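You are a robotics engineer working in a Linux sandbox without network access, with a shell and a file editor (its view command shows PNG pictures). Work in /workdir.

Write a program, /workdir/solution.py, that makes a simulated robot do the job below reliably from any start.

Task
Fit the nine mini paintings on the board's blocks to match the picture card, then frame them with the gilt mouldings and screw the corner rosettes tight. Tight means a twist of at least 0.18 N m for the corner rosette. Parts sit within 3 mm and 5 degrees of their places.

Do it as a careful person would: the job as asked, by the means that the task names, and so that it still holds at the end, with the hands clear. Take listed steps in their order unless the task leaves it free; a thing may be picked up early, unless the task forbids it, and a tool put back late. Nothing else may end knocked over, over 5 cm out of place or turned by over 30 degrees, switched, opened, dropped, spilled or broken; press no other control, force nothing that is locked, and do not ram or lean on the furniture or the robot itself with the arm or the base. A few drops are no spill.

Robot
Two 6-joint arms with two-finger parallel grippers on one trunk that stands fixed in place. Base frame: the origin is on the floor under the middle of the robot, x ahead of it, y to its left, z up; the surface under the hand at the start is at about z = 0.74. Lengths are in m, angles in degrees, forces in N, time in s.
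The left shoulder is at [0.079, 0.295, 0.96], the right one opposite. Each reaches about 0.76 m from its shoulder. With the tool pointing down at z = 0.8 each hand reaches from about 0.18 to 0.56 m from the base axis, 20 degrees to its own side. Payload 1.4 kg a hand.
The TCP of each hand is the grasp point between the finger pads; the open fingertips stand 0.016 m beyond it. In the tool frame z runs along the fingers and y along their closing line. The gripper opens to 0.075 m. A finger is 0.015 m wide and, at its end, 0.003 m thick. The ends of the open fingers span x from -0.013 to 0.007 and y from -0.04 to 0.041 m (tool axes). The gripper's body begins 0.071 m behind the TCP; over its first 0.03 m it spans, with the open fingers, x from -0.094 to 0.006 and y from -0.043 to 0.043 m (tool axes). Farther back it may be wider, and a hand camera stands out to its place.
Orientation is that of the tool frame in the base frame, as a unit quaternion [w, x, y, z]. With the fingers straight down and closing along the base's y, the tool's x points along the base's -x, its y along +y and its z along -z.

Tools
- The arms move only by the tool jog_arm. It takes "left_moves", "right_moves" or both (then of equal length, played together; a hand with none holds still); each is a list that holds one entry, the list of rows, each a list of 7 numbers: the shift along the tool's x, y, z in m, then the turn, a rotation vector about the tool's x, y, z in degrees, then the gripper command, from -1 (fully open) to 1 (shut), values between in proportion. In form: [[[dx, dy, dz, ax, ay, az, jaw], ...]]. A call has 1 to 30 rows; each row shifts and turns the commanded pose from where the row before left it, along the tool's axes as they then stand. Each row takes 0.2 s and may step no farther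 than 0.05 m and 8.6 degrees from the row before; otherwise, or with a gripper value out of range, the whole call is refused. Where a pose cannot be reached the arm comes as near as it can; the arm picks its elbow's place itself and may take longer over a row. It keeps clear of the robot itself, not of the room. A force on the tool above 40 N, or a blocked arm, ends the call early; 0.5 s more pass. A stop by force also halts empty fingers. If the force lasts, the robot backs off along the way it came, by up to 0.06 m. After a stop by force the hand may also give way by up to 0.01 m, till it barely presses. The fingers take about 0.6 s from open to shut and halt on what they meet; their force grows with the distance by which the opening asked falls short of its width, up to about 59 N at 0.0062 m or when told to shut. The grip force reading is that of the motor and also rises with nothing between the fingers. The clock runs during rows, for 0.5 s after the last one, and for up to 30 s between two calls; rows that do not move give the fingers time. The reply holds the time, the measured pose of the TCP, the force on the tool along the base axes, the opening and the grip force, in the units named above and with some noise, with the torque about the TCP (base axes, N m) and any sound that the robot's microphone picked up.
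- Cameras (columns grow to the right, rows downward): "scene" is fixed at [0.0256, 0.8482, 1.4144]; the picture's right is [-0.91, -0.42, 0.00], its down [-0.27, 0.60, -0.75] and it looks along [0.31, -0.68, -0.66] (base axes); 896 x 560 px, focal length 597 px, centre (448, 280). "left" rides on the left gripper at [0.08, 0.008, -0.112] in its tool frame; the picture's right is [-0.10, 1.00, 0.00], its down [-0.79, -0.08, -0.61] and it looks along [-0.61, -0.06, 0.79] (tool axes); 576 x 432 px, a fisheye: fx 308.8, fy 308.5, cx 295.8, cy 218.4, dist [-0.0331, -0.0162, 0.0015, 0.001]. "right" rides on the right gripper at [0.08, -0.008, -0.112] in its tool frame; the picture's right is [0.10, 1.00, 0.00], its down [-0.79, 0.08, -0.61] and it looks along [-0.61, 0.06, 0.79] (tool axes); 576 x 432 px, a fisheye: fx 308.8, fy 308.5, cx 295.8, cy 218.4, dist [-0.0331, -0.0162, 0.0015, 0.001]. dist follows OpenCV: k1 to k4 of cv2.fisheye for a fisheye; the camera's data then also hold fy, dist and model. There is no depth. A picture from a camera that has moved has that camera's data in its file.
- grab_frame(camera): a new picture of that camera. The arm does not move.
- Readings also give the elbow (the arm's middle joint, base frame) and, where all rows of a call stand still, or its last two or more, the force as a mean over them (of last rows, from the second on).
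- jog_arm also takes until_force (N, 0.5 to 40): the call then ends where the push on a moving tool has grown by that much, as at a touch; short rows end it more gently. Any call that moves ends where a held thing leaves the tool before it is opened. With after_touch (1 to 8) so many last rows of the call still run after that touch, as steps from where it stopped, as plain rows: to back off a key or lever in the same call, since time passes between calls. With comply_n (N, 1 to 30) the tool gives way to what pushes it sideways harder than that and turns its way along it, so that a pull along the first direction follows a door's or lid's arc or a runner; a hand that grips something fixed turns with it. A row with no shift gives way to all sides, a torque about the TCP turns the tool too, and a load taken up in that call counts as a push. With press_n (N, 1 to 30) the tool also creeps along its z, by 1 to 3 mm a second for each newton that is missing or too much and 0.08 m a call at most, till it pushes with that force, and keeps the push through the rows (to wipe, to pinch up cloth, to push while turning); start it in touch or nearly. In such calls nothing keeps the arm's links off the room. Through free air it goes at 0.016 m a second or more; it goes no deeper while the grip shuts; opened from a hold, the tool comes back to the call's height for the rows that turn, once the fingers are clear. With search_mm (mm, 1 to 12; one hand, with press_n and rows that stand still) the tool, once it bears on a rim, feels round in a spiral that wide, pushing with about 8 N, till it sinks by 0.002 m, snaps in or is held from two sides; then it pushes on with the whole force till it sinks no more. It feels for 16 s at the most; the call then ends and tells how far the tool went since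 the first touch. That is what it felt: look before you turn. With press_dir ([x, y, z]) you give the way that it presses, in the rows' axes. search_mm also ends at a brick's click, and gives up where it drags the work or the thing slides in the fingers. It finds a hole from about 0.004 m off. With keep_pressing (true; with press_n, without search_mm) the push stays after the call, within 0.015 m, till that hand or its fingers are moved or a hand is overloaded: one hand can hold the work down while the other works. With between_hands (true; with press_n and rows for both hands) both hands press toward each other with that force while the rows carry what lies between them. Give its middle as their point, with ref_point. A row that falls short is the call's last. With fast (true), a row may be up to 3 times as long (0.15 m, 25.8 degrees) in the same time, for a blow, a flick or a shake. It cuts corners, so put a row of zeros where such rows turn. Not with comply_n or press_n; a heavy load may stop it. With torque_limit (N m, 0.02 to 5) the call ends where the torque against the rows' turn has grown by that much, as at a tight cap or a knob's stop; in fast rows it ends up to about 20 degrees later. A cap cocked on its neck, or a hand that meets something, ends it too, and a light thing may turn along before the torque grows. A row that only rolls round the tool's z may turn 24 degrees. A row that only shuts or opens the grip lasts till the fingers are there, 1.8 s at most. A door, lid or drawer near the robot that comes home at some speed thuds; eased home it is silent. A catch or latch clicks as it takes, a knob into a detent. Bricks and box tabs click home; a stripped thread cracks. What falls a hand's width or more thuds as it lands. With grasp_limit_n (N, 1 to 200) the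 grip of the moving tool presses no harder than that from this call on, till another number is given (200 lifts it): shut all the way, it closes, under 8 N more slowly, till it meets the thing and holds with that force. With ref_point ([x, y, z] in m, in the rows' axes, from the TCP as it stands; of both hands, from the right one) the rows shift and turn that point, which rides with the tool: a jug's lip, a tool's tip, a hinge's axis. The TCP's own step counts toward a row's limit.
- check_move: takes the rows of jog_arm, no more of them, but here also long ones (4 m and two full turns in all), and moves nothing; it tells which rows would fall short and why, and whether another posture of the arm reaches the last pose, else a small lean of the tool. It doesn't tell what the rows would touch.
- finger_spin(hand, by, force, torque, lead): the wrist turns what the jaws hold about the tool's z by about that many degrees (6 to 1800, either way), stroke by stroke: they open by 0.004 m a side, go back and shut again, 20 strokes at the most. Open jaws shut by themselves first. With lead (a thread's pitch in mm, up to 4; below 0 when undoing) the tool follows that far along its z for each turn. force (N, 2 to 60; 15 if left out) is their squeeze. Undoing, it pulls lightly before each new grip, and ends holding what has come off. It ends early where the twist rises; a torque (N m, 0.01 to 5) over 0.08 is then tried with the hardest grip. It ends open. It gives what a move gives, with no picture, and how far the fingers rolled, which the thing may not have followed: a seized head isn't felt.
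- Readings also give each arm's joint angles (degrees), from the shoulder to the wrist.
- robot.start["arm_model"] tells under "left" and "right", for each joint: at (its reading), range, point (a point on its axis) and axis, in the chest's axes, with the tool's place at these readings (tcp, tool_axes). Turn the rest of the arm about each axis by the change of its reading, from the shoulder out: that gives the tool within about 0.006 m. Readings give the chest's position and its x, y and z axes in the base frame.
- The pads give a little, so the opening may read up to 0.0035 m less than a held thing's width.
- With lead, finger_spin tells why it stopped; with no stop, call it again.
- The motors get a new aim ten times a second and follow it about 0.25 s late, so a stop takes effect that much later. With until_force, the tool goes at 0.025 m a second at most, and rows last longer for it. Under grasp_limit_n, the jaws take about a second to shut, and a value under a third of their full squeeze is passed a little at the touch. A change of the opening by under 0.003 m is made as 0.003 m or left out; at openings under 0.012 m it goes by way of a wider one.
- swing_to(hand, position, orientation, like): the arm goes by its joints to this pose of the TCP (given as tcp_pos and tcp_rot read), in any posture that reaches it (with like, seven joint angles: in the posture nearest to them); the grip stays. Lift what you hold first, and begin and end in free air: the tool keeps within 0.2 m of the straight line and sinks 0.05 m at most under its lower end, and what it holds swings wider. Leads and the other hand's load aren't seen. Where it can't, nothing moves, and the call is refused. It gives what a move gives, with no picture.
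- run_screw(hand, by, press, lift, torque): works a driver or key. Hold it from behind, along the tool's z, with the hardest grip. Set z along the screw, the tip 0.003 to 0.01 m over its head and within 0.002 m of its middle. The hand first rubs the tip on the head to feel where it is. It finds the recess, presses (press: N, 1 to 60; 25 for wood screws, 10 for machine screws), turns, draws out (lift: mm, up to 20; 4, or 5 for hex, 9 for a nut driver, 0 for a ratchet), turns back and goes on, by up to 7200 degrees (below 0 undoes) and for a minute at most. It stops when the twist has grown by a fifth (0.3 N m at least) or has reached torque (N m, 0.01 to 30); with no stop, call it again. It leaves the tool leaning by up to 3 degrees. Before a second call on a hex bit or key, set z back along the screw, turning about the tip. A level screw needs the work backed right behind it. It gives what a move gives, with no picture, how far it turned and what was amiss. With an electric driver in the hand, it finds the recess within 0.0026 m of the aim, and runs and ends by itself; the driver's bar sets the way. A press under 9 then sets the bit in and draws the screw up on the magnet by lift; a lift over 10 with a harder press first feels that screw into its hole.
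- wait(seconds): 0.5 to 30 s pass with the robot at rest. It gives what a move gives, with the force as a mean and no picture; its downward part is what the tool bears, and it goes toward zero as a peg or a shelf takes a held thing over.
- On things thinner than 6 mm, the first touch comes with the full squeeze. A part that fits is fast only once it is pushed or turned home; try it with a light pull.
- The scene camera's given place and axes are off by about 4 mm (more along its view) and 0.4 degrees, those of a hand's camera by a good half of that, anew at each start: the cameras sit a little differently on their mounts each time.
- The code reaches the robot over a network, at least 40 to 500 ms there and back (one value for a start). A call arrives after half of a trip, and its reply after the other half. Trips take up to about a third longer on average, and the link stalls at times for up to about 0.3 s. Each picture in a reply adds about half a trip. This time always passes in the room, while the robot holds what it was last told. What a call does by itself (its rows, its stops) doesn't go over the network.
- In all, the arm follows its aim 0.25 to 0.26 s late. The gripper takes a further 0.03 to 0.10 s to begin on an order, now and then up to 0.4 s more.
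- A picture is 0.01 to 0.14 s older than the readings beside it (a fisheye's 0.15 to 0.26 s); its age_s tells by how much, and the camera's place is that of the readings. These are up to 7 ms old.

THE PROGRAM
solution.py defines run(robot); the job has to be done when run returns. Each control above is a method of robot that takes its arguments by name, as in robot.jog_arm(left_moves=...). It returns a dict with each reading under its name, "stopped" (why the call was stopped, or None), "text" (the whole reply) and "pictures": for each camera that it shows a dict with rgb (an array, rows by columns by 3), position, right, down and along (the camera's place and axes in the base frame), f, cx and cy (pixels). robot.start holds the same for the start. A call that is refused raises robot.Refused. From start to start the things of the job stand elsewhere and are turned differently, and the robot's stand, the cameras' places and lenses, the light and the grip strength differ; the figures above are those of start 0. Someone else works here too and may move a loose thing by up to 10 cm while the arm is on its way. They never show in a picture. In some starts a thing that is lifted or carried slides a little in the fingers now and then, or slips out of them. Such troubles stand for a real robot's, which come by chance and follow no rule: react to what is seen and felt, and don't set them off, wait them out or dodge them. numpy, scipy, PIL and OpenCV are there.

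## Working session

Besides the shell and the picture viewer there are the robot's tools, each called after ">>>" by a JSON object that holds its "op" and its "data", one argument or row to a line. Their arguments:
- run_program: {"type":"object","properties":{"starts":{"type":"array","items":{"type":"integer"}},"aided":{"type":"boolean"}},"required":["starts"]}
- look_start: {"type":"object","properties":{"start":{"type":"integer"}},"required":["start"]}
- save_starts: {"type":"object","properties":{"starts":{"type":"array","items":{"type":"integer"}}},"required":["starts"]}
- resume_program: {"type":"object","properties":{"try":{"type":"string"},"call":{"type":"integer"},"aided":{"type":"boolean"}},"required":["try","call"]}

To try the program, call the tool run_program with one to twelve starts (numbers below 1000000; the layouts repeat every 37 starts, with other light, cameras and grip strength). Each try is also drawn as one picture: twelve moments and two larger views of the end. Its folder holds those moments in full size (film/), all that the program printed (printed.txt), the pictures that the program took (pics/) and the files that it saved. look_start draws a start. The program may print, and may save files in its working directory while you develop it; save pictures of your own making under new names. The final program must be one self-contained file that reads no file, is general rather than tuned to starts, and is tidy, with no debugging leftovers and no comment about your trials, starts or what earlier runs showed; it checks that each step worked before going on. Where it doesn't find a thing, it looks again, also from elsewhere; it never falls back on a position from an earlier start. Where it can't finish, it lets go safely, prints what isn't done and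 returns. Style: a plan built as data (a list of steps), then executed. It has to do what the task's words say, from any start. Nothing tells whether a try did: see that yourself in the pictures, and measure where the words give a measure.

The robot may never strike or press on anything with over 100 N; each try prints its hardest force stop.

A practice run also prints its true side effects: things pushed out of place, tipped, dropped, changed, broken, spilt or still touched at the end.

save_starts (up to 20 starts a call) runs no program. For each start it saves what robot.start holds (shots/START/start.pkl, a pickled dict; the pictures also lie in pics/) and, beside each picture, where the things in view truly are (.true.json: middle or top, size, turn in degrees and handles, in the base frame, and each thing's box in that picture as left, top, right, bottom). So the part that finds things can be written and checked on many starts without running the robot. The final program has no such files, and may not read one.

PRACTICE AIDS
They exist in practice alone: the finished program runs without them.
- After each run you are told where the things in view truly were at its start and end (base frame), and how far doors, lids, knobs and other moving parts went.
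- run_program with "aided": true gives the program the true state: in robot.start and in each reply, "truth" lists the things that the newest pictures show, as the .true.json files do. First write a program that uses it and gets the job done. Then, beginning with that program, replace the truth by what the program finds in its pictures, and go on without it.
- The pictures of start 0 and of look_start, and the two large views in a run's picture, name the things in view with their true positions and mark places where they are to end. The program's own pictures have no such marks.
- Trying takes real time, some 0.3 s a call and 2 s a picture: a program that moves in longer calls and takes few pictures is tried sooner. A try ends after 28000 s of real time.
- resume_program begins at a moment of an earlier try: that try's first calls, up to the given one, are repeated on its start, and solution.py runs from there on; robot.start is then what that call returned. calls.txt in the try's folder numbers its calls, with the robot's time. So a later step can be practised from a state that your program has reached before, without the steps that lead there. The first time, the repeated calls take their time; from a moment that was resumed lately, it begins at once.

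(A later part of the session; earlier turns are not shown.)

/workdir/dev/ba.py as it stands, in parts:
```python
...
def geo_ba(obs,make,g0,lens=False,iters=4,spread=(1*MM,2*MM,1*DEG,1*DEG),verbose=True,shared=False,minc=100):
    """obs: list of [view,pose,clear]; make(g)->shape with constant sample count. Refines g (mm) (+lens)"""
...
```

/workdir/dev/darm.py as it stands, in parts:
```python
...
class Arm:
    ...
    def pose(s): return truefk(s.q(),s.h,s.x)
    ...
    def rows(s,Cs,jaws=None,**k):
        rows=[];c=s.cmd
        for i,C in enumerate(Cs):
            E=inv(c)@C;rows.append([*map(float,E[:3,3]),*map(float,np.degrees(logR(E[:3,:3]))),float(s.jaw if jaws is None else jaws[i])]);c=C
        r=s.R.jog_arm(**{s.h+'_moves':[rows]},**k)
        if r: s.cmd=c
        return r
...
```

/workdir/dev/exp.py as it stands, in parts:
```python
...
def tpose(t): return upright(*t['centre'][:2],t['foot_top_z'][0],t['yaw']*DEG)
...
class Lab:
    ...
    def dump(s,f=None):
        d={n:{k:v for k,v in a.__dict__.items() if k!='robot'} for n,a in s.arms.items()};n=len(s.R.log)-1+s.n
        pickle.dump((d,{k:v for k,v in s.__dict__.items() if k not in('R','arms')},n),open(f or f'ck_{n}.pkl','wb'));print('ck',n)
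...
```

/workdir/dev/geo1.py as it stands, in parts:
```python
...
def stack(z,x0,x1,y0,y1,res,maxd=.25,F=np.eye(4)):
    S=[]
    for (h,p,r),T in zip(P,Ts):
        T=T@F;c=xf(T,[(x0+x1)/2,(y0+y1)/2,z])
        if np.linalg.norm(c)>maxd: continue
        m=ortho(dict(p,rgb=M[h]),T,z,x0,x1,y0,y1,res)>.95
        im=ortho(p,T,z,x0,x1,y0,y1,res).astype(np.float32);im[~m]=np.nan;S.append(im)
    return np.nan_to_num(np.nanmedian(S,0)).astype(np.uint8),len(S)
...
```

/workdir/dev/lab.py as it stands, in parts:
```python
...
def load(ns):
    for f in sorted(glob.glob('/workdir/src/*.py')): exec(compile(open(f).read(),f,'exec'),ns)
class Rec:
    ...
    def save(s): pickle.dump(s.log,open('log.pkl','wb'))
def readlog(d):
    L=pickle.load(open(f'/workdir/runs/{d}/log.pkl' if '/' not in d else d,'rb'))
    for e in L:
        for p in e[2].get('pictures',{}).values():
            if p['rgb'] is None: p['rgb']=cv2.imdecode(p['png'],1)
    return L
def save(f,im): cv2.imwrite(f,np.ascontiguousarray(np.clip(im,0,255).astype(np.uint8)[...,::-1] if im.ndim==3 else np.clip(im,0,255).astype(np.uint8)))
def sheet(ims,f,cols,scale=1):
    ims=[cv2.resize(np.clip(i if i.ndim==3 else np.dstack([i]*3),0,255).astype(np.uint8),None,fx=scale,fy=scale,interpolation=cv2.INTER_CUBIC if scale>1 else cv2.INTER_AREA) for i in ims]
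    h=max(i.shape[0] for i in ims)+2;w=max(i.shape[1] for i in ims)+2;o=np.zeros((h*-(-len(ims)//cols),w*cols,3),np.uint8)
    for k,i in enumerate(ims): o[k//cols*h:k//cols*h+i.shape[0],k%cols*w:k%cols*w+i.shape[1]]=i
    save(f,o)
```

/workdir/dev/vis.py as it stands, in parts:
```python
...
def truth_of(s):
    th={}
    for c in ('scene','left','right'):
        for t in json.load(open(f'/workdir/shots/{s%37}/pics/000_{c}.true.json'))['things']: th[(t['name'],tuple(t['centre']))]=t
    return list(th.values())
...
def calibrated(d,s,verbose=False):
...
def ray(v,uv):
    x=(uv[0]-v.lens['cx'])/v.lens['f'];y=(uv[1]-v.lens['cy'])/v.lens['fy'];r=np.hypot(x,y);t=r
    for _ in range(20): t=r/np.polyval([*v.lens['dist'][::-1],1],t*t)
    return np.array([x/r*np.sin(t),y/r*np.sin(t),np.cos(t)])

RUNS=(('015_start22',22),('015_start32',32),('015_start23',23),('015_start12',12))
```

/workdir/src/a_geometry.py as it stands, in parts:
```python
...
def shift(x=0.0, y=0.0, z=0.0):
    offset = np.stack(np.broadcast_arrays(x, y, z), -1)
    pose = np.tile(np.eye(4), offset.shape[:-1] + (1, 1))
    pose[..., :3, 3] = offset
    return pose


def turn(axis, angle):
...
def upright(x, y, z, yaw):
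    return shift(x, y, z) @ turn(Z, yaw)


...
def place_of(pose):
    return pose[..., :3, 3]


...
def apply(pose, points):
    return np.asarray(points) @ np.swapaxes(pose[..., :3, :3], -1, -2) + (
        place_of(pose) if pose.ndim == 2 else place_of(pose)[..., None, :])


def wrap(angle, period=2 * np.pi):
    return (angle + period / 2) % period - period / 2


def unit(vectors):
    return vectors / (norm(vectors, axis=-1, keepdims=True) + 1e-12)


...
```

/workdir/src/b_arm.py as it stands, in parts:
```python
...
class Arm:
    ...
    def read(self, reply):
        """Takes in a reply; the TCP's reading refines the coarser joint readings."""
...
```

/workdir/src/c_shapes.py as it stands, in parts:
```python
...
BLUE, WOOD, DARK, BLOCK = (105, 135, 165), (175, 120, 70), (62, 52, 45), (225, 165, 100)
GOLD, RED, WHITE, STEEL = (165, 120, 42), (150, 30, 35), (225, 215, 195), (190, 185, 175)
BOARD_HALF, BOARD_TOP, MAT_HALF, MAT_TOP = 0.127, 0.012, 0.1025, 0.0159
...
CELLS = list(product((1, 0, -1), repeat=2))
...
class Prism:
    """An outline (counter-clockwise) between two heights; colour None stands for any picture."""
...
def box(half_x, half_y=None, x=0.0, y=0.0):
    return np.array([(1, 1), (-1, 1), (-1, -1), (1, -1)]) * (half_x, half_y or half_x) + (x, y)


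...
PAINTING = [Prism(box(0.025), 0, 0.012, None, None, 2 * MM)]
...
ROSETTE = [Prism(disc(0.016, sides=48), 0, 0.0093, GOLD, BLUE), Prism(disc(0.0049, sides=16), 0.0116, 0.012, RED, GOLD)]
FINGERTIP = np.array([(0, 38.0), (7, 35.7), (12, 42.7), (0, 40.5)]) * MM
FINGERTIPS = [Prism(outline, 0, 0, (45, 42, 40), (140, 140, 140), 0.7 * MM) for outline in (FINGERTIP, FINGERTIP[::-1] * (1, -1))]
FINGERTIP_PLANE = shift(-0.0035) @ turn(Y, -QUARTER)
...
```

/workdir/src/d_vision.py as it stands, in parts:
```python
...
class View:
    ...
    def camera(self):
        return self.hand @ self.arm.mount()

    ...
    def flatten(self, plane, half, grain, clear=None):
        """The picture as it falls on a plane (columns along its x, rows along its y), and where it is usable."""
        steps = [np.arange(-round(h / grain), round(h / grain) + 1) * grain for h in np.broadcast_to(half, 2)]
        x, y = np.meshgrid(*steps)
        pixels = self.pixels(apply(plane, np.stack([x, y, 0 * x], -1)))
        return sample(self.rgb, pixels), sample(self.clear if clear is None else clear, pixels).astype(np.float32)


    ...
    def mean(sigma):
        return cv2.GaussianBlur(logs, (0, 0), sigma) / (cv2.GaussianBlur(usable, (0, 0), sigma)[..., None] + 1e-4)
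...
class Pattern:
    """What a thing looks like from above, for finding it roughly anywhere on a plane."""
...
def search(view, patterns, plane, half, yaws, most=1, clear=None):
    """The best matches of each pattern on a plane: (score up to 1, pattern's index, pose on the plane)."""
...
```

```bash
cd /workdir/dev && cat > t10.py <<'E'
from exp import *
import re,collections
D=pickle.load(open('../runs/017_start26/cm.pkl','rb'));rows=[];why=collections.Counter()
for Hs,t in D:
    m=re.search(r'\(row (\d+): (.*?); short by ([\d.]+) m and ([\d.]+)',t)
    why[m.group(2) if m else t[:30]]+=1
    h=Hs[0];e=Rotation.from_matrix(h[:3,:3]).as_euler('ZYX')/DEG
    if m and 'body' in m.group(2):
        k=int(m.group(1))-1;rows.append((Hs[k][0,3]+min(float(m.group(3)),.0075),h[1,3],h[2,3],e[0],-e[1],1 if k else 2))
    elif not m: rows.append((Hs[-1][0,3],h[1,3],h[2,3],e[0],-e[1],0))
print(why);R=np.array(rows);np.save('../tmp/cm.npy',R)
import matplotlib;matplotlib.use('Agg');import matplotlib.pyplot as plt
f,ax=plt.subplots(6,5,figsize=(18,14),sharex=True,sharey=True)
for i,z in enumerate([.745,.77,.80,.83,.87,.92]):
    for j,t in enumerate([-15,0,10,20,30]):
        r=R[(abs(R[:,2]-z)<.001)&(abs(R[:,4]-t)<1)];b=r[:,5]>0
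        ax[i,j].scatter(r[b,3],r[b,0],c=r[b,1],vmin=-.55,vmax=.1,cmap='jet');ax[i,j].scatter(r[~b,3],r[~b,0],c='k',marker='v',s=10);ax[i,j].set_title(f'z{z} t{t}');ax[i,j].grid()
plt.tight_layout();plt.savefig('../tmp/a.png',dpi=80)
E
python3 t10.py
```

```text
Counter({"the arm would meet the robot's body": 1021, 'every row is in reach': 479})Traceback (most recent call last):
  File "/workdir/dev/t10.py", line 12, in <module>
    import matplotlib;matplotlib.use('Agg');import matplotlib.pyplot as plt
    ^^^^^^^^^^^^^^^^^
ModuleNotFoundError: No module named 'matplotlib'
```

```bash
cd /workdir/dev && cat > t10.py <<'E'
from exp import *
R=np.load('../tmp/cm.npy')
print('by y (z<=.8,|h|<40,t 0..10)');r=R[(R[:,2]<.81)&(abs(R[:,3])<30)&(abs(R[:,4]-10)<1)];r=r[np.argsort(r[:,1])];print(np.round(r[:,[1,0,2,3,5]]*[1000,1000,1000,1,1]).astype(int).T)
for z in [.745,.77,.80,.83,.87,.92]:
    for t in [-15,0,10,20,30]:
        r=R[(abs(R[:,2]-z)<.001)&(abs(R[:,4]-t)<1)&(R[:,1]>-.4)];s=''
        for h in range(-150,150,20):
            b=r[(r[:,3]>=h)&(r[:,3]<h+20)]
            s+='    .' if not len(b) else ('%5d'%(b[b[:,5]>0,0].max()*1e3) if (b[:,5]>0).any() else ' <%3d'%(b[:,0].min()*1e3))
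        print(z,'%3d'%t,s)
E
python3 t10.py
```

```text
by y (z<=.8,|h|<40,t 0..10)
[[-543 -541 -530 -526 -526 -506 -495 -484 -477 -464 -460 -446 -436 -409 -409 -408 -396 -386 -370 -365 -358 -355 -336 -302 -266 -247 -232 -226 -226 -211 -189 -188 -164 -107  -92  -91  -85
   -84  -84  -61  -51  -43  -39  -36  -15  -12   -4   22   33   65   66   92   93   97]
 [ 150  150  150  150  150  150  172  191  165  207  187  164  270  170  187  277  270  207  195  217  202  224  223  269  277  266  276  217  217  210  207  199  207  202  187  277  202
   270  277  200  270  199  202  276  208  195  195  275  187  201  276  202  187  184]
 [ 745  800  770  800  770  770  770  770  800  770  800  800  745  800  770  745  745  770  800  770  800  800  770  745  745  745  745  800  800  770  770  770  770  800  800  745  770
   745  745  770  745  770  770  745  770  770  800  745  770  770  745  770  770  770]
 [   3   -8  -25  -17    2  -15   17    9  -15   26   10  -18   -1  -11    6   -3   19   -6   17  -18   29  -18  -14  -27    0   26   14   10   23   12   19    1   26  -25  -11   -4  -23
    20    3   18   22   16  -22   12  -28   15   19   15    5  -19  -14   23    4    1]
 [   0    0    0    0    0    0    1    1    1    1    1    1    1    1    1    1    1    1    1    1    1    1    1    1    1    1    1    1    1    1    1    1    1    1    1    1    1
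     1    1    1    1    1    1    1    1    1    1    1    1    1    1    1    1    1]]
0.745 -15     .    .    .  224  215  201  179  164  179  201  217  224  261    .  291
0.745   0     .    .  246  224  216  213  194  201  194  209  223  224  239  262  276
0.745  10     .    .  247  229  244  262  275  277  275  262  232  230  247  262  262
0.745  20     .    .  239    .    .  284  299  304  299  239  232  231  239  252  254
0.745  30     .  239    .    .    .    .  318  319  313  262  239  232  232  239  239
0.77 -15     .  277  253  223  209  199  179  164  179  201  216  224  254  283  289
0.77   0   277  267  247  224  222  209  191  177  198  213  223  224  254  269  277
0.77  10     .    .    .  228  228  217  223  207  209  215  229  228  239  258  266
0.77  20     .    .    .  229  239    .    .  290  284  274  244  232  238  245  244
0.77  30     .  230  224    .    .    .    .  319    .  283  246  237  230  229  224
0.8 -15     .    .    .  217  209  198  185  172  183  194  201  216  262  277  292
0.8   0     .  244  228  222  209  209  215  224  187  209  217  222  239  247  253
0.8  10     .  231    .  224  222  207  224    .  217  213  223  224  224  232  232
0.8  20     .    .    .  224  224  224  232  232  228  222  228  228  222  224  222
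0.8  30     .    .    .  231  232  224  224  202  243  236  236  232  224  217  208
0.83 -15   238  232  215    .  202  194    .  164  183  187  202  209  222  236  239
0.83   0     .    .    .    .  202  192  215  172  202  199  207  209  216  217  217
0.83  10     .    .  209  209  209  228  245  179  187  208  209  209  209  214  209
0.83  20     .    .    .  209    .  202  254  244  231  202  213  213  209  209  207
0.83  30     .    .  208  213  215  209  202  254  202  209  215  214    .  207  201
0.87 -15   221  202  194  185  154 <149  154  172 <149 <149  168 <149  187  232 <149
0.87   0  <149  183  194 <149  179  183 <149  216  202  172  176  191  194 <149 <149
0.87  10     .    .  187  187  194  209  232 <149  157  222  156  191  193  178 <149
0.87  20     .  163  183  187  194  177  260  157  232  194  172  186  183  179 <149
0.87  30     .    .    .    .  193  168  282 <149  179  213  216  194  183 <149 <149
0.92 -15   238    .  191  172    . <149 <149 <149 <149 <149  171  172 <149  209  230
0.92   0     . <149  187  176  169 <149  168 <149  161    .  177  179  194    . <149
0.92  10     .    .  179    . <149  171  194  179 <149  177  178  179  179  177 <149
0.92  20     .    .    .  172  179  163 <149  237  207  170 <149  172  179 <149 <149
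0.92  30     . <149  183    .  171  253  232  254  232  216  199 <149 <149 <149 <149
```

```bash
cd /workdir && ls runs/016_start22/film runs/016_start22/pics | head -60; python3 - <<'E'
import cv2,glob,numpy as np
fs=sorted(glob.glob('/workdir/runs/016_start22/film/*'));print([ (f.split('/')[-1],cv2.imread(f).shape) for f in fs if f.endswith(('png','jpg'))][:14])
E
```

```text
runs/016_start22/film:
00_0s.png
01_5s.png
02_12s.png
03_24s.png
04_31s.png
05_37s.png
06_45s.png
07_51s.png
08_57s.png
09_63s.png
10_70s.png
11_73s.png

runs/016_start22/pics:
000_left.json
000_left.png
000_right.json
000_right.png
000_scene.json
000_scene.png
004_right.json
004_right.png
006_right.json
006_right.png
008_right.json
008_right.png
011_right.json
011_right.png
013_right.json
013_right.png
015_right.json
015_right.png
018_right.json
018_right.png
020_right.json
020_right.png
022_right.json
022_right.png
025_right.json
025_right.png
027_right.json
027_right.png
029_right.json
029_right.png
032_right.json
032_right.png
035_right.json
035_right.png
045_right.json
045_right.png
049_right.json
049_right.png
052_right.json
052_right.png
054_right.json
054_right.png
056_right.json
056_right.png
059_right.json
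[('00_0s.png', (400, 640, 3)), ('01_5s.png', (400, 640, 3)), ('02_12s.png', (400, 640, 3)), ('03_24s.png', (400, 640, 3)), ('04_31s.png', (400, 640, 3)), ('05_37s.png', (400, 640, 3)), ('06_45s.png', (400, 640, 3)), ('07_51s.png', (400, 640, 3)), ('08_57s.png', (400, 640, 3)), ('09_63s.png', (400, 640, 3)), ('10_70s.png', (400, 640, 3)), ('11_73s.png', (400, 640, 3))]
```

```bash
cd /workdir && python3 - <<'E'
import sys;sys.path.insert(0,'dev')
from exp import *
ims=[]
for f,box_ in (('016_start22/film/01_5s.png',(180,150,420,350)),('016_start1/film/01_5s.png',(180,170,420,370)),('015_start22/film/01',None),('015_start32/film/01',None),('015_start12/film/02',None),('015_start23/film/03',None)):
    g=glob.glob('runs/'+f+'*')[0];im=cv2.imread(g)[...,::-1]
    b=box_ or (180,60,480,310);ims.append(cv2.resize((255*(im[b[1]:b[3],b[0]:b[2]]/255.)**.6).astype(np.uint8),(600,500),interpolation=cv2.INTER_CUBIC))
sheet(ims,'tmp/a.png',3,1)
E
```

```text
(no output)
```

View /workdir/tmp/a.png

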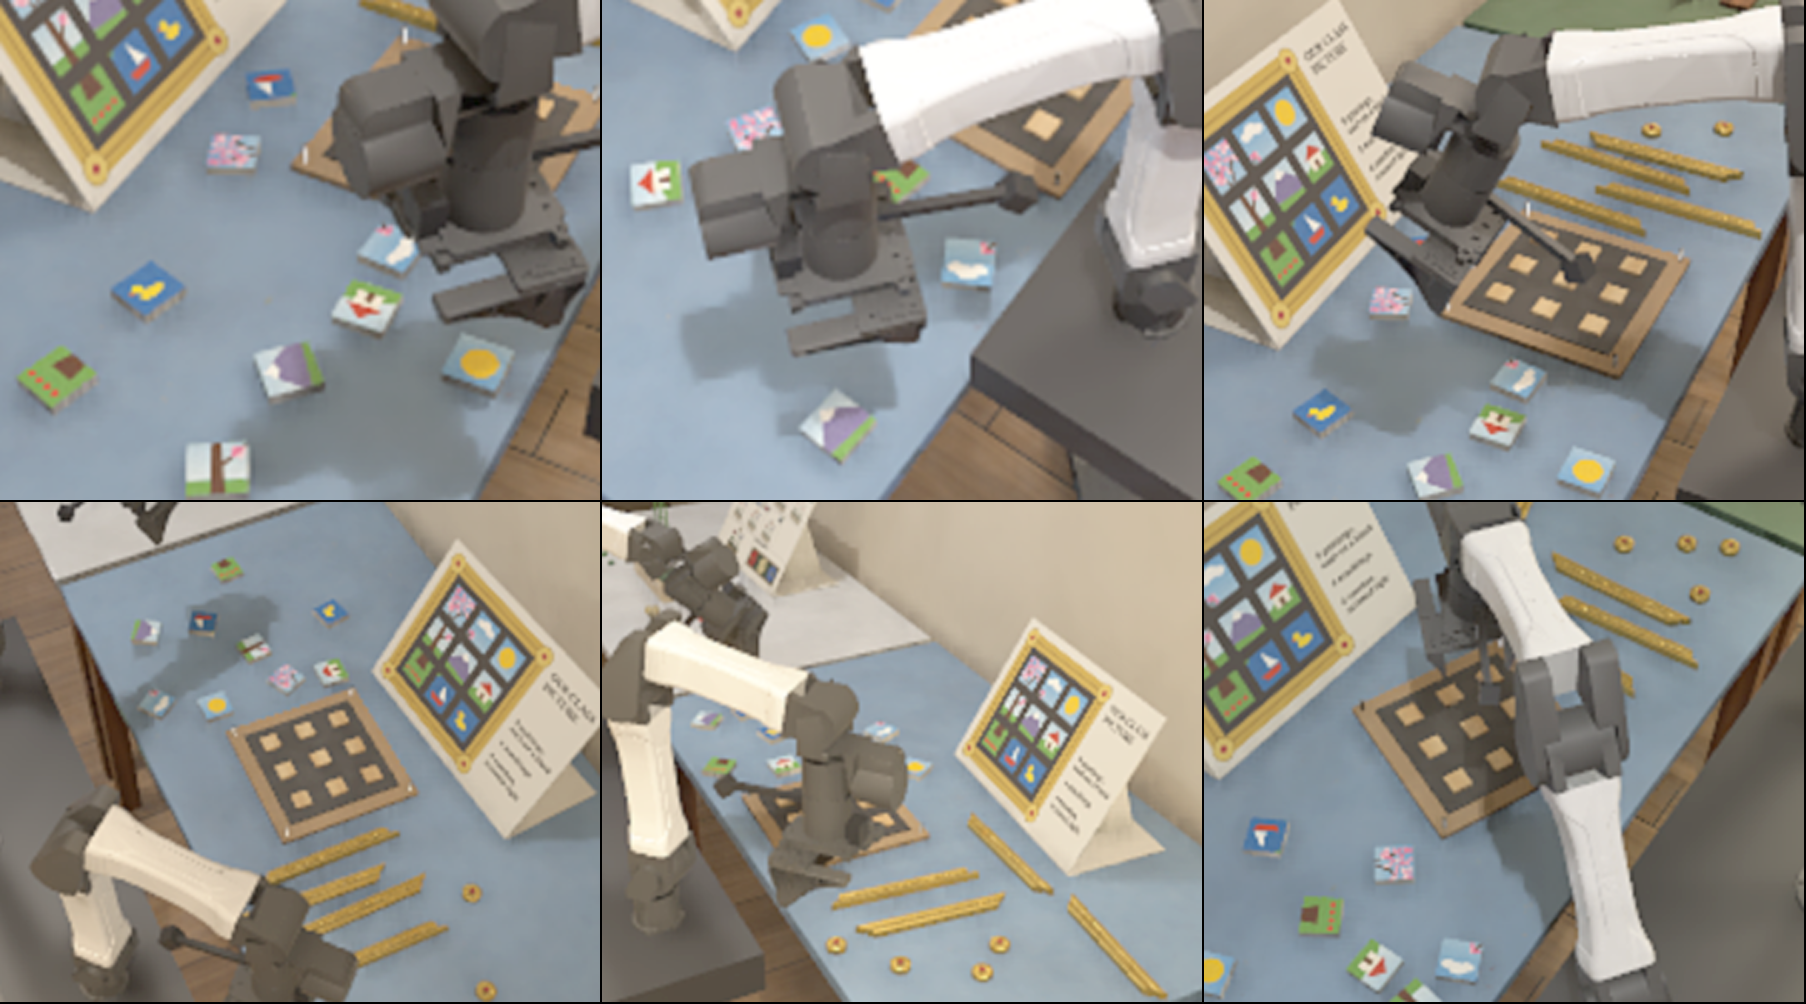

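```bash
cd /workdir/dev && cat > t10.py <<'E'
from exp import *
from scipy.optimize import differential_evolution
R=np.load('../tmp/cm.npy');xs=np.arange(.36,.145,-.0025)
Hs=upright(xs[None],R[:,1:2],R[:,2:3],R[:,3:4]*DEG)@turn(Y,-R[:,4:5]*DEG)
def pts(py,px,x0):
    P=[(-.0775,-.008,.128),(0,.04,0),(0,-.04,0)]+[(x,s*py,z) for x in(x0,px) for s in(-1,1) for z in(.072,.11)]
    return np.array(P)
def pred(p):
    xf,zt,ys,rc,py,px,x0,rb,m=p
    W=apply(Hs,pts(py,px,x0));r=np.r_[rc,[m]*(W.shape[-2]-1)]
    d=norm(np.maximum(np.stack([W[...,0]-xf,abs(W[...,1])-ys,W[...,2]-zt],-1),0),axis=-1)-r
    d2=np.hypot(W[...,0]-.06,W[...,1]+.3)-rb-r
    bad=(np.minimum(d,d2)<0).any(-1);return np.where(bad.any(1),xs[bad.argmax(1)],.14)
def err(p):
    e=pred(p)-R[:,0];return np.where(R[:,5]==0,np.maximum(e,0),np.where(R[:,5]==2,np.minimum(e,0),e))
p=np.array([.15,.84,.45,.035,.06,.096,.004,.05,.01]);c=lambda p:np.minimum(abs(err(p)),.02).mean();best=c(p);rng=np.random.default_rng(0)
for it in range(500):
    q=p+rng.normal(size=9)*.004*(rng.random(9)<.3)*[1,1,4,1,1,1,1,2,0]
    if (v:=c(q))<best: p,best=q,v
print(p*1e3,best);e=err(p);print(np.percentile(e*1e3,[0,.5,2,10,50,90,98,100]))
print(np.c_[R[:,:3]*1e3,R[:,3:],e*1e3][np.argsort(e)[:14]].round())
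E
python3 t10.py
```

```text
[163.55 859.65 433.36  12.12  55.96  85.4    2.88  62.93  10.  ] 0.004108000000000002
[-62.5  -42.25 -27.5  -10.     0.     5.    17.5   72.5 ]
[[ 202. -472.  800.   52.   -0.    1.  -62.]
 [ 239. -444.  800.  -22.   30.    1.  -60.]
 [ 253.  -65.  800.  144.   -0.    1.  -59.]
 [ 252.   32.  800.  146.   -0.    1.  -58.]
 [ 252. -164.  800.  144.   -0.    1.  -58.]
 [ 207. -464.  830.   82.  -15.    1.  -53.]
 [ 236.  -27.  830.  149.  -15.    1.  -44.]
 [ 247. -117.  800.  124.   -0.    1.  -43.]
 [ 239. -187.  830.  140.  -15.    1.  -42.]
 [ 238. -384.  830. -142.  -15.    1.  -41.]
 [ 192. -489.  800.   51.  -15.    1.  -40.]
 [ 179. -488.  800.   30.   -0.    1.  -39.]
 [ 231.   89.  800.  148.   10.    1.  -39.]
 [ 201. -422.  830.  -34.   10.    1.  -39.]]
```

```bash
cd /workdir/dev && cat > t10.py <<'E'
from exp import *
R=np.load('../tmp/cm.npy');xs=np.arange(.36,.145,-.005)
Hs=upright(xs[None],R[:,1:2],R[:,2:3],R[:,3:4]*DEG)@turn(Y,-R[:,4:5]*DEG)
def cloud(gap):
    tip=np.array([(-3.5,0,0),(3.5,0,0),(-3.5,3,0),(3.5,3,0)])*MM;root=np.array([(4,0,72),(60,0,72),(-3,30,72),(75,25,72)])*MM
    f=(tip+(root-tip)*np.array([0,.07,.15,.25,.4,.6,.8,1])[:,None,None]).reshape(-1,3)+(0,gap/2,0)
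    palm=np.array(list(product((.004,.05,.096),(-.06,0,.06),(.072,.1,.125))))
    cam=np.array([(-.0775,0,.128)])+np.r_[np.eye(3),-np.eye(3)]*.016
    return np.vstack([f,f*(1,-1,1),palm,cam,[(-.03,0,.125)]])
W=apply(Hs,cloud(.075)).astype(np.float32)
def pred(p):
    xf,zt,ys,rb=p
    bad=((W[...,0]<xf)&(abs(W[...,1])<ys)&(W[...,2]<zt)|((W[...,0]-.06)**2+(W[...,1]+.3)**2<rb**2)).any(-1);return np.where(bad.any(1),xs[bad.argmax(1)]+.0025,.14)
def err(p):
    e=pred(p)-R[:,0];return np.where(R[:,5]==0,np.maximum(e,0),np.where(R[:,5]==2,np.minimum(e,0),e))
p=np.array([.165,.86,.45,.06]);c=lambda p:(lambda e:(np.clip(e,0,.03)-6*np.clip(e,-.03,0)).mean())(err(p));best=c(p);rng=np.random.default_rng(0)
for it in range(150):
    q=p+rng.normal(size=4)*.004*(rng.random(4)<.5)*[1,1,4,2]
    if (v:=c(q))<best: p,best=q,v
print(p*1e3,best);e=err(p);print(np.percentile(e*1e3,[0,.5,2,10,50,90,98,100]))
print(np.c_[R[:,:3]*1e3,R[:,3:],e*1e3][np.argsort(e)[:14]].round())
E
python3 t10.py
```

```text
[165.68 865.21 445.11  72.27] 0.008117666666666669
[-36.5  -15.76  -7.5    0.     2.5   15.    59.02 127.5 ]
[[ 176. -111.  870.   49.   30.    1.  -36.]
 [ 222. -223.  830.   -7.   30.    1.  -30.]
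 [ 165. -464.  770.  -43.   10.    1.  -25.]
 [ 214. -139.  870.   39.   30.    1.  -22.]
 [ 232. -200.  870.   13.   20.    1.  -20.]
 [ 285.   69.  745.  -38.   20.    1.  -18.]
 [ 157. -477.  770.  -48.   10.    1.  -17.]
 [ 199. -188.  770.    1.   10.    1.  -17.]
 [ 312.  -88.  745.  -25.   30.    1.  -15.]
 [ 261. -294.  870.  -15.   20.    1.  -14.]
 [ 195. -475.  870.  -60.   30.    1.  -13.]
 [ 315. -131.  745.  -21.   30.    1.  -13.]
 [ 240. -436.  770. -128.  -15.    1.  -13.]
 [ 244. -354.  745.  -55.   10.    1.  -12.]]
```

```bash
cd /workdir/dev && cat > t9.py <<'E'
from ba import *
A,V,B=calibrated('015_start22',22)
v=V[7]
def hit(v,uv,plane):
    d=v.camera[:3,:3]@ray(v,uv);o=place_of(v.camera);n=plane[:3,2];return o+d*((place_of(plane)-o)@n)/(d@n)
# pixels from the contact sheet (view 7 at offset 578,868)
P=np.array([(773,964),(1040,950),(1037,1133),(805,1137),(866,970),(1025,967),(1021,1118),(878,1121)])-[578,868]
a,b=[hit(v,u,shift(z=TABLE)) for u in P[:2]];print(a,b,norm(a-b));yaw=np.arctan2(*(a-b)[1::-1])
ims=[]
for lean in(20,25,30,35):
    C=upright(*(a+b)/2,yaw)@turn(X,(90-lean)*DEG);print(lean,np.array([apply(inv(C),hit(v,u,C))[:2] for u in P]).T.round(3)*1e3)
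C=upright(*(a+b)/2,yaw)@turn(X,(90-27)*DEG)@shift(0,.13)
for v in (V[7],V[24+7],V[24+6]): ims.append(v.flatten(C,(.2,.15),.0006)[0][::-1])
sheet(ims,'../tmp/a.png',3,.9)
E
python3 t9.py
```

```text
[ 0.71 -0.07  0.74] [0.7  0.35 0.74] 0.42792895888660837
20 [[ 214. -214. -200.  182.   64. -182. -168.   60.]
 [   0.    0.  295.  287.   31.   31.  268.  261.]]
25 [[ 214. -214. -212.  192.   64. -183. -177.   63.]
 [   0.    0.  306.  297.   31.   30.  276.  269.]]
30 [[ 214. -214. -225.  203.   64. -184. -187.   66.]
 [   0.    0.  321.  310.   31.   30.  287.  280.]]
35 [[ 214. -214. -239.  215.   65. -185. -198.   70.]
 [   0.    0.  339.  327.   31.   30.  302.  294.]]
```

View /workdir/tmp/a.png

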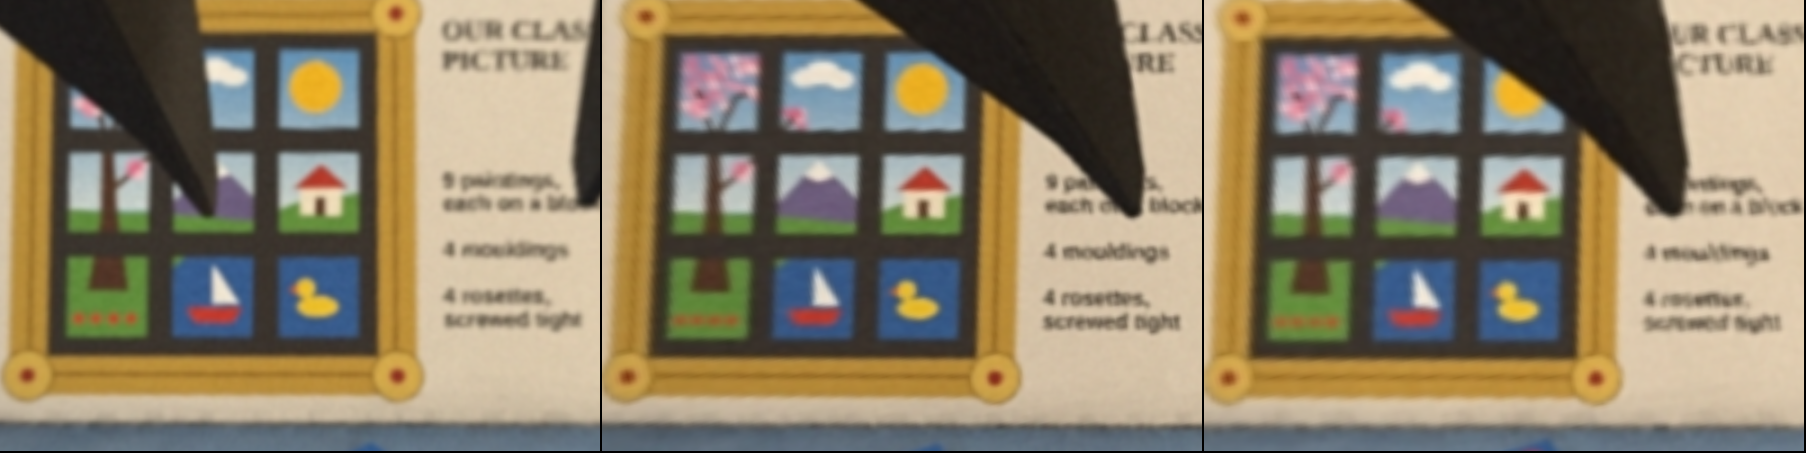

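```bash
cd /workdir/dev && cat > t9.py <<'E'
from ba import *
def card(g):
    g={k:x*MM for k,x in g.items()}
    return [Prism(box(g['o']),0,0,(190,145,55),WHITE,10.3*MM),Prism(box(g['d']),0,0,DARK,(190,145,55),8.3*MM),
      *(Prism(box(g['t'],None,i*.071,j*.071),0,0,(125,135,140),DARK,8*MM) for i,j in CELLS)]
g0=dict(o=137,d=110,t=27)
pat=Pattern(card(g0),4*MM,3);obs=[]
for d,s in RUNS:
    A,V,B=calibrated(d,s);F=[]
    for v in [v for v in V if v.arm.name=='left'][5:8]+[v for v in V if v.arm.name=='right'][5:8]:
        t0=time.time()
        m=max((search(v,[pat],upright(x,0,TABLE,-QUARTER+yaw*DEG)@turn(X,62*DEG)@shift(0,.153),(.4,.02),[0])[0] for x in np.arange(.52,.86,.025) for yaw in(-8,0,8)),key=lambda m:m[0])
        f=fit(v,card(g0),m[2],(6*MM,12*MM,4*DEG,2*DEG));f=fit(v,card(g0),f.pose,(3*MM,8*MM,2*DEG,1*DEG))
        print(s,round(m[0],2),f.count,round(f.support,2),place_of(f.pose).round(4)*1e3,Rotation.from_matrix(f.pose[:3,:3]).as_euler('ZYX')/DEG,round(time.time()-t0,1))
        if f.support>.7 and f.count>150: obs.append([v,f.pose,v.clear])
g,R=geo_ba(obs,card,g0,False,3,(2*MM,6*MM,2*DEG,1*DEG),minc=100)
ims=[]
for v,T,c in obs[::4]: ims.append(v.flatten(T@shift(.06),(.24,.18),.001)[0][::-1])
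sheet(ims[:6],'../tmp/a.png',3,1)
E
python3 t9.py
```

```text
22 0.36 130 0.94 [779.4 198.4 872.8] [-89.21  -0.08  61.64] 1.1
22 0.67 347 0.96 [782.7 198.9 871.8] [-89.27  -0.12  59.9 ] 1.1
22 0.66 365 0.96 [780.9 201.  873.6] [-88.95  -0.07  60.22] 1.0
22 0.45 177 0.94 [779.9 205.3 871.7] [-89.28  -0.26  60.19] 1.0
22 0.67 375 0.96 [782.6 205.4 870.5] [-89.03  -0.17  59.99] 1.0
22 0.67 404 0.96 [781.4 203.9 872.1] [-89.12  -0.1   60.13] 1.0
32 0.42 203 0.95 [825.1 -27.9 871.1] [-86.22   0.2   60.67] 1.2
32 0.69 399 0.95 [827.9 -28.8 871.1] [-86.67   0.    60.14] 1.1
32 0.66 377 0.95 [827.  -26.  872.6] [-86.32   0.01  60.14] 1.2
32 0.45 221 0.98 [825.6 -21.4 871.1] [-86.07   0.22  60.65] 1.2
32 0.68 395 0.95 [827.9 -21.2 870.2] [-86.55  -0.15  59.87] 1.2
32 0.63 379 0.96 [826.6 -23.7 872.2] [-86.57  -0.08  60.13] 1.0
23 0.5 265 0.96 [780.   90.7 872.2] [-94.11  -0.29  60.57] 1.3
23 0.72 435 0.96 [782.3  89.9 873.2] [-93.77   0.01  59.96] 1.0
23 0.68 405 0.96 [781.8  92.9 873.3] [-93.37   0.01  60.32] 1.0
23 0.29 92 0.92 [781.2  97.8 871. ] [-93.2    0.08  60.54] 1.0
23 0.62 320 0.95 [783.1  96.9 871.5] [-93.49  -0.03  59.97] 1.1
23 0.58 328 0.95 [782.   95.4 872.6] [-93.56   0.02  60.12] 0.9
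12 0.35 135 0.91 [833.3 -93.7 870.8] [-94.8   -0.36  61.5 ] 1.0
12 0.64 370 0.95 [834.9 -95.  871. ] [-94.44   0.09  60.01] 1.0
12 0.62 358 0.95 [834.7 -91.9 872.8] [-94.27  -0.    60.29] 1.0
12 0.55 306 0.96 [832.5 -86.5 872.1] [-93.65   0.17  60.43] 1.0
12 0.73 445 0.95 [835.5 -86.9 871.9] [-94.24  -0.14  59.97] 1.0
12 0.69 427 0.96 [833.7 -89.4 873.3] [-94.36  -0.12  60.17] 1.2
{'o': 136.59, 'd': 110.61, 't': 26.99}  med 0.171 7544
{'o': 136.55, 'd': 110.64, 't': 26.99}  med 0.093 7543
{'o': 136.52, 'd': 110.65, 't': 26.99}  med 0.091 7544
sd [0.05 0.04 0.02]
```

View /workdir/tmp/a.png

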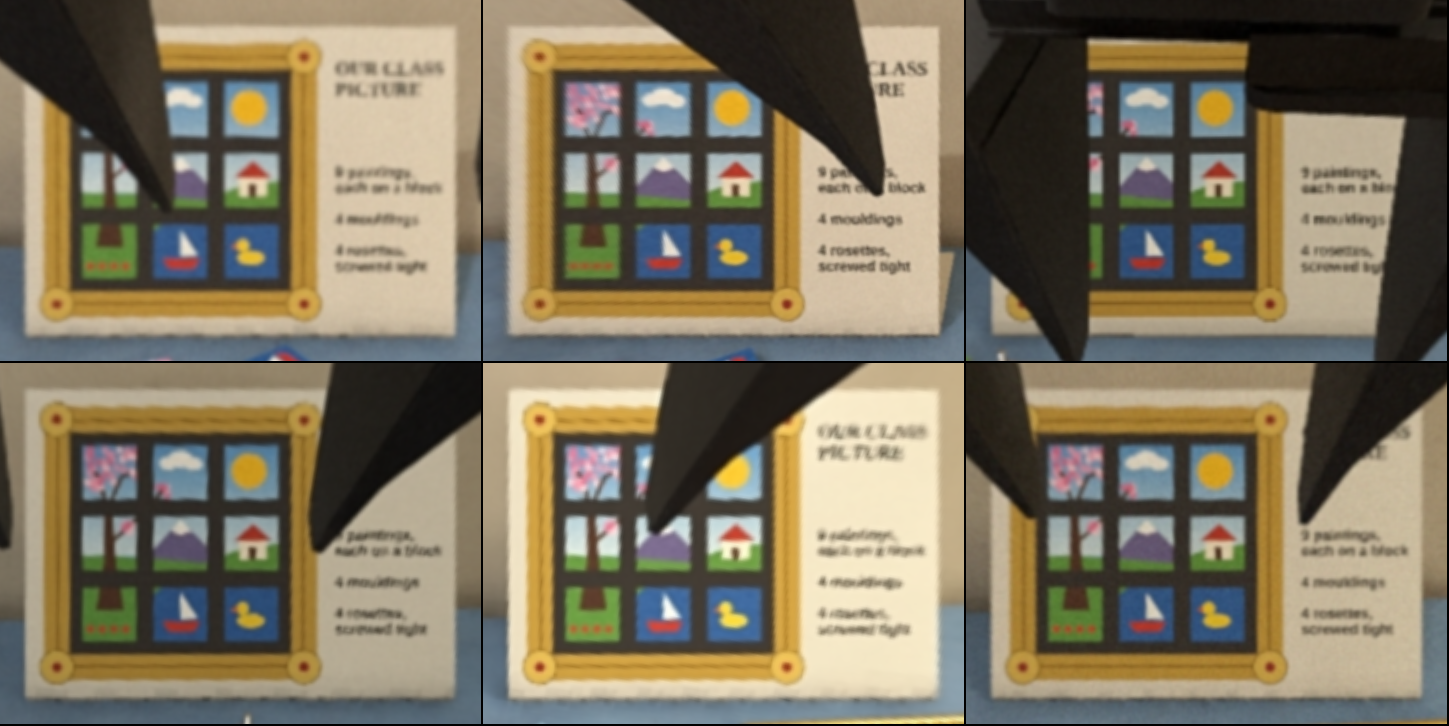

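```bash
cd /workdir && python3 - <<'E'
s=open('src/c_shapes.py').read()
s=s.replace("FINGERTIP = np.array","""CARD = [Prism(box(0.1365), 0, 0, GOLD, WHITE, 10 * MM), Prism(box(0.1106), 0, 0, DARK, GOLD, 8 * MM),
        *(Prism(box(TILE_HALF, None, i * TILE_PITCH, j * TILE_PITCH), 0, 0, GREY, DARK, 8 * MM) for i, j in CELLS)]
CARD_SHEET = box(0.215, 0.154, 0.06)
CARD_STAND = turn(X, 60 * DEG) @ shift(0, 0.153)
FINGERTIP = np.array""")
s=s.replace("GOLD, RED, WHITE, STEEL = (165, 120, 42), (150, 30, 35), (225, 215, 195), (190, 185, 175)","GOLD, RED, WHITE, GREY = (165, 120, 42), (150, 30, 35), (225, 215, 195), (130, 135, 140)")
s=s.replace("CELLS =","TILE_HALF, TILE_PITCH = 0.027, 0.071\nCELLS =")
s=s.replace("(45, 42, 40), (140, 140, 140)","(45, 42, 40), GREY")
open('src/c_shapes.py','w').write(s)
E
cat > dev/t11.py <<'E'
from ba import *
def find_card(v):
    pat=Pattern(CARD,4*MM,3)
    m=max((search(v,[pat],upright(x,0,TABLE,-QUARTER+yaw*DEG)@CARD_STAND,(.4,.02),[0])[0] for x in np.arange(.52,.86,.025) for yaw in(-8,0,8)),key=lambda m:m[0])
    f=fit(v,CARD,m[2],(6*MM,12*MM,4*DEG,2*DEG));return fit(v,CARD,f.pose,(3*MM,8*MM,2*DEG,1*DEG))
def arts_of(d,V):
    f=f'../tmp/arts_{d}.pkl'
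    if os.path.exists(f): return pickle.load(open(f,'rb'))
    best={}
    for v in [v for v in V if v.arm.name=='left'][6:8]+[v for v in V if v.arm.name=='right'][6:8]:
        c=find_card(v)
        for k,(j,i) in enumerate(CELLS):
            T=c.pose@shift(-i*TILE_PITCH,j*TILE_PITCH);rgb,ok=v.flatten(T,TILE_HALF,TILE_HALF/20);sc=ok.mean()*10-norm(place_of(T)-place_of(v.camera))
            if k not in best or sc>best[k][0]: best[k]=(sc,rgb)
    r=[best[k][1] for k in range(9)],c.pose;pickle.dump(r,open(f,'wb'));return r
def feat(rgb):
    l=np.log(rgb[3:-3,3:-3]+8)@OPPONENT;l=cv2.GaussianBlur(l,(0,0),1.2);l=l-l.mean((0,1));return unit(l.ravel())
if __name__=='__main__':
  ims=[]
  for d,s in RUNS:
    A,V,B=calibrated(d,s);arts,C=arts_of(d,V);th=truth_of(s);off=B@inv(upright(*th[0]['centre'][:2],TABLE,wrap(th[0]['yaw']*DEG,QUARTER)))
    ps=[t for t in json.load(open(f'/workdir/shots/{s}/pics/000_scene.true.json'))['things'] if 'paint' in t['name']]
    if len(ps)<9: ps=[t for t in readlog(d)[0][2]['truth'] if 'paint' in t['name']]
    ims+=[a[::-1] for a in arts];F=np.array([[feat(np.rot90(a,r)) for r in range(4)] for a in arts])
    for k,t in enumerate(ps):
        T=shift(*(place_of(B)-place_of(tpose(th[0])))[:2])@tpose(t);o=[]
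        for v in V:
            dist=norm(place_of(T)-place_of(v.camera));rgb,ok=v.flatten(T@shift(z=.012),.03,.003)
            if ok.min()<1 or dist>.42 or place_of(v.camera)[2]-TABLE<.6*dist: continue
            f=fit(v,PAINTING,T,(5*MM,2*MM,.3*DEG,2*DEG));f=fit(v,PAINTING,f.pose,(2*MM,3*MM,.3*DEG,1*DEG));rgb,ok=v.flatten(f.pose@shift(z=.012),.025,.025/20)
            sc=F@feat(rgb);i=np.argsort(-sc.ravel());o.append((dist,f.support,sc[k,0],sc[k,0]-np.delete(sc.ravel(),4*k).max(),(f.pose[2,3]-TABLE)*1e3,rgb))
        o.sort(key=lambda x:x[0]);ims.append(o[0][-1][::-1] if o else 0*arts[0]);o=np.array([x[:-1] for x in o])
        if len(o): print(s,k,len(o),'closest',o[0],'min',o.min(0)[1:4])
  sheet(ims,'../tmp/a.png',18,2.4)
E
cd dev; python3 t11.py
```

```text
22 0 3 closest [0.2  0.84 0.83 0.57 2.48] min [0.81 0.83 0.57]
22 1 8 closest [0.21 0.96 0.97 0.69 1.22] min [0.8  0.92 0.68]
22 2 2 closest [0.21 1.   0.98 0.1  1.01] min [1.   0.98 0.1 ]
22 3 2 closest [0.2  0.98 0.95 0.35 2.12] min [0.85 0.95 0.35]
22 4 3 closest [0.21 1.   0.91 0.53 2.13] min [0.99 0.91 0.52]
22 5 6 closest [0.21 1.   0.99 0.39 1.22] min [0.83 0.98 0.35]
22 6 1 closest [0.18 1.   0.97 0.69 3.1 ] min [1.   0.97 0.69]
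22 7 4 closest [0.19 1.   0.99 0.43 2.64] min [0.96 0.99 0.42]
22 8 1 closest [0.2  1.   0.98 0.24 2.19] min [1.   0.98 0.24]
32 0 4 closest [0.2  0.9  0.82 0.56 1.65] min [0.81 0.82 0.56]
32 1 2 closest [0.21 0.95 0.92 0.65 1.54] min [0.95 0.87 0.55]
32 2 4 closest [0.21 1.   0.98 0.11 1.05] min [0.85 0.98 0.1 ]
32 3 4 closest [0.21 0.99 0.99 0.4  1.63] min [0.65 0.98 0.4 ]
32 4 3 closest [0.21 1.   0.93 0.46 1.96] min [0.75 0.93 0.46]
32 5 2 closest [0.19 1.   0.98 0.4  1.91] min [0.89 0.98 0.38]
32 6 3 closest [0.19 1.   0.93 0.61 2.35] min [0.93 0.93 0.61]
32 7 3 closest [0.2  0.99 0.98 0.44 1.92] min [0.83 0.98 0.41]
23 0 4 closest [0.22 0.86 0.95 0.69 1.4 ] min [0.51 0.95 0.66]
23 1 5 closest [0.21 0.97 0.76 0.48 1.28] min [0.73 0.76 0.48]
23 2 2 closest [0.21 0.98 0.97 0.1  1.55] min [0.98 0.97 0.1 ]
23 3 5 closest [0.21 1.   0.96 0.37 0.92] min [0.81 0.96 0.37]
23 4 4 closest [0.21 1.   0.99 0.54 1.01] min [0.94 0.95 0.54]
23 5 6 closest [0.21 1.   0.99 0.41 0.63] min [0.81 0.95 0.34]
23 6 6 closest [0.21 1.   0.91 0.65 0.76] min [0.77 0.91 0.65]
23 7 6 closest [0.21 0.99 0.96 0.42 1.84] min [0.69 0.96 0.42]
23 8 5 closest [0.21 1.   0.98 0.26 1.22] min [0.8  0.98 0.23]
12 0 5 closest [0.21 0.95 0.89 0.63 1.65] min [0.73 0.89 0.59]
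12 1 1 closest [0.19 0.89 0.97 0.65 2.16] min [0.89 0.97 0.65]
12 2 1 closest [0.4  0.92 1.   0.1  1.47] min [0.92 1.   0.1 ]
12 3 5 closest [0.21 0.98 0.97 0.37 2.04] min [0.73 0.97 0.37]
12 4 3 closest [0.21 1.   0.95 0.46 1.82] min [0.77 0.95 0.46]
12 5 4 closest [0.21 1.   0.98 0.39 0.31] min [0.94 0.98 0.37]
12 6 3 closest [0.22 1.   0.95 0.67 0.77] min [0.93 0.93 0.6 ]
12 7 4 closest [0.21 1.   0.97 0.44 1.56] min [0.98 0.97 0.44]
12 8 8 closest [0.21 1.   0.98 0.25 1.21] min [0.86 0.97 0.22]
```

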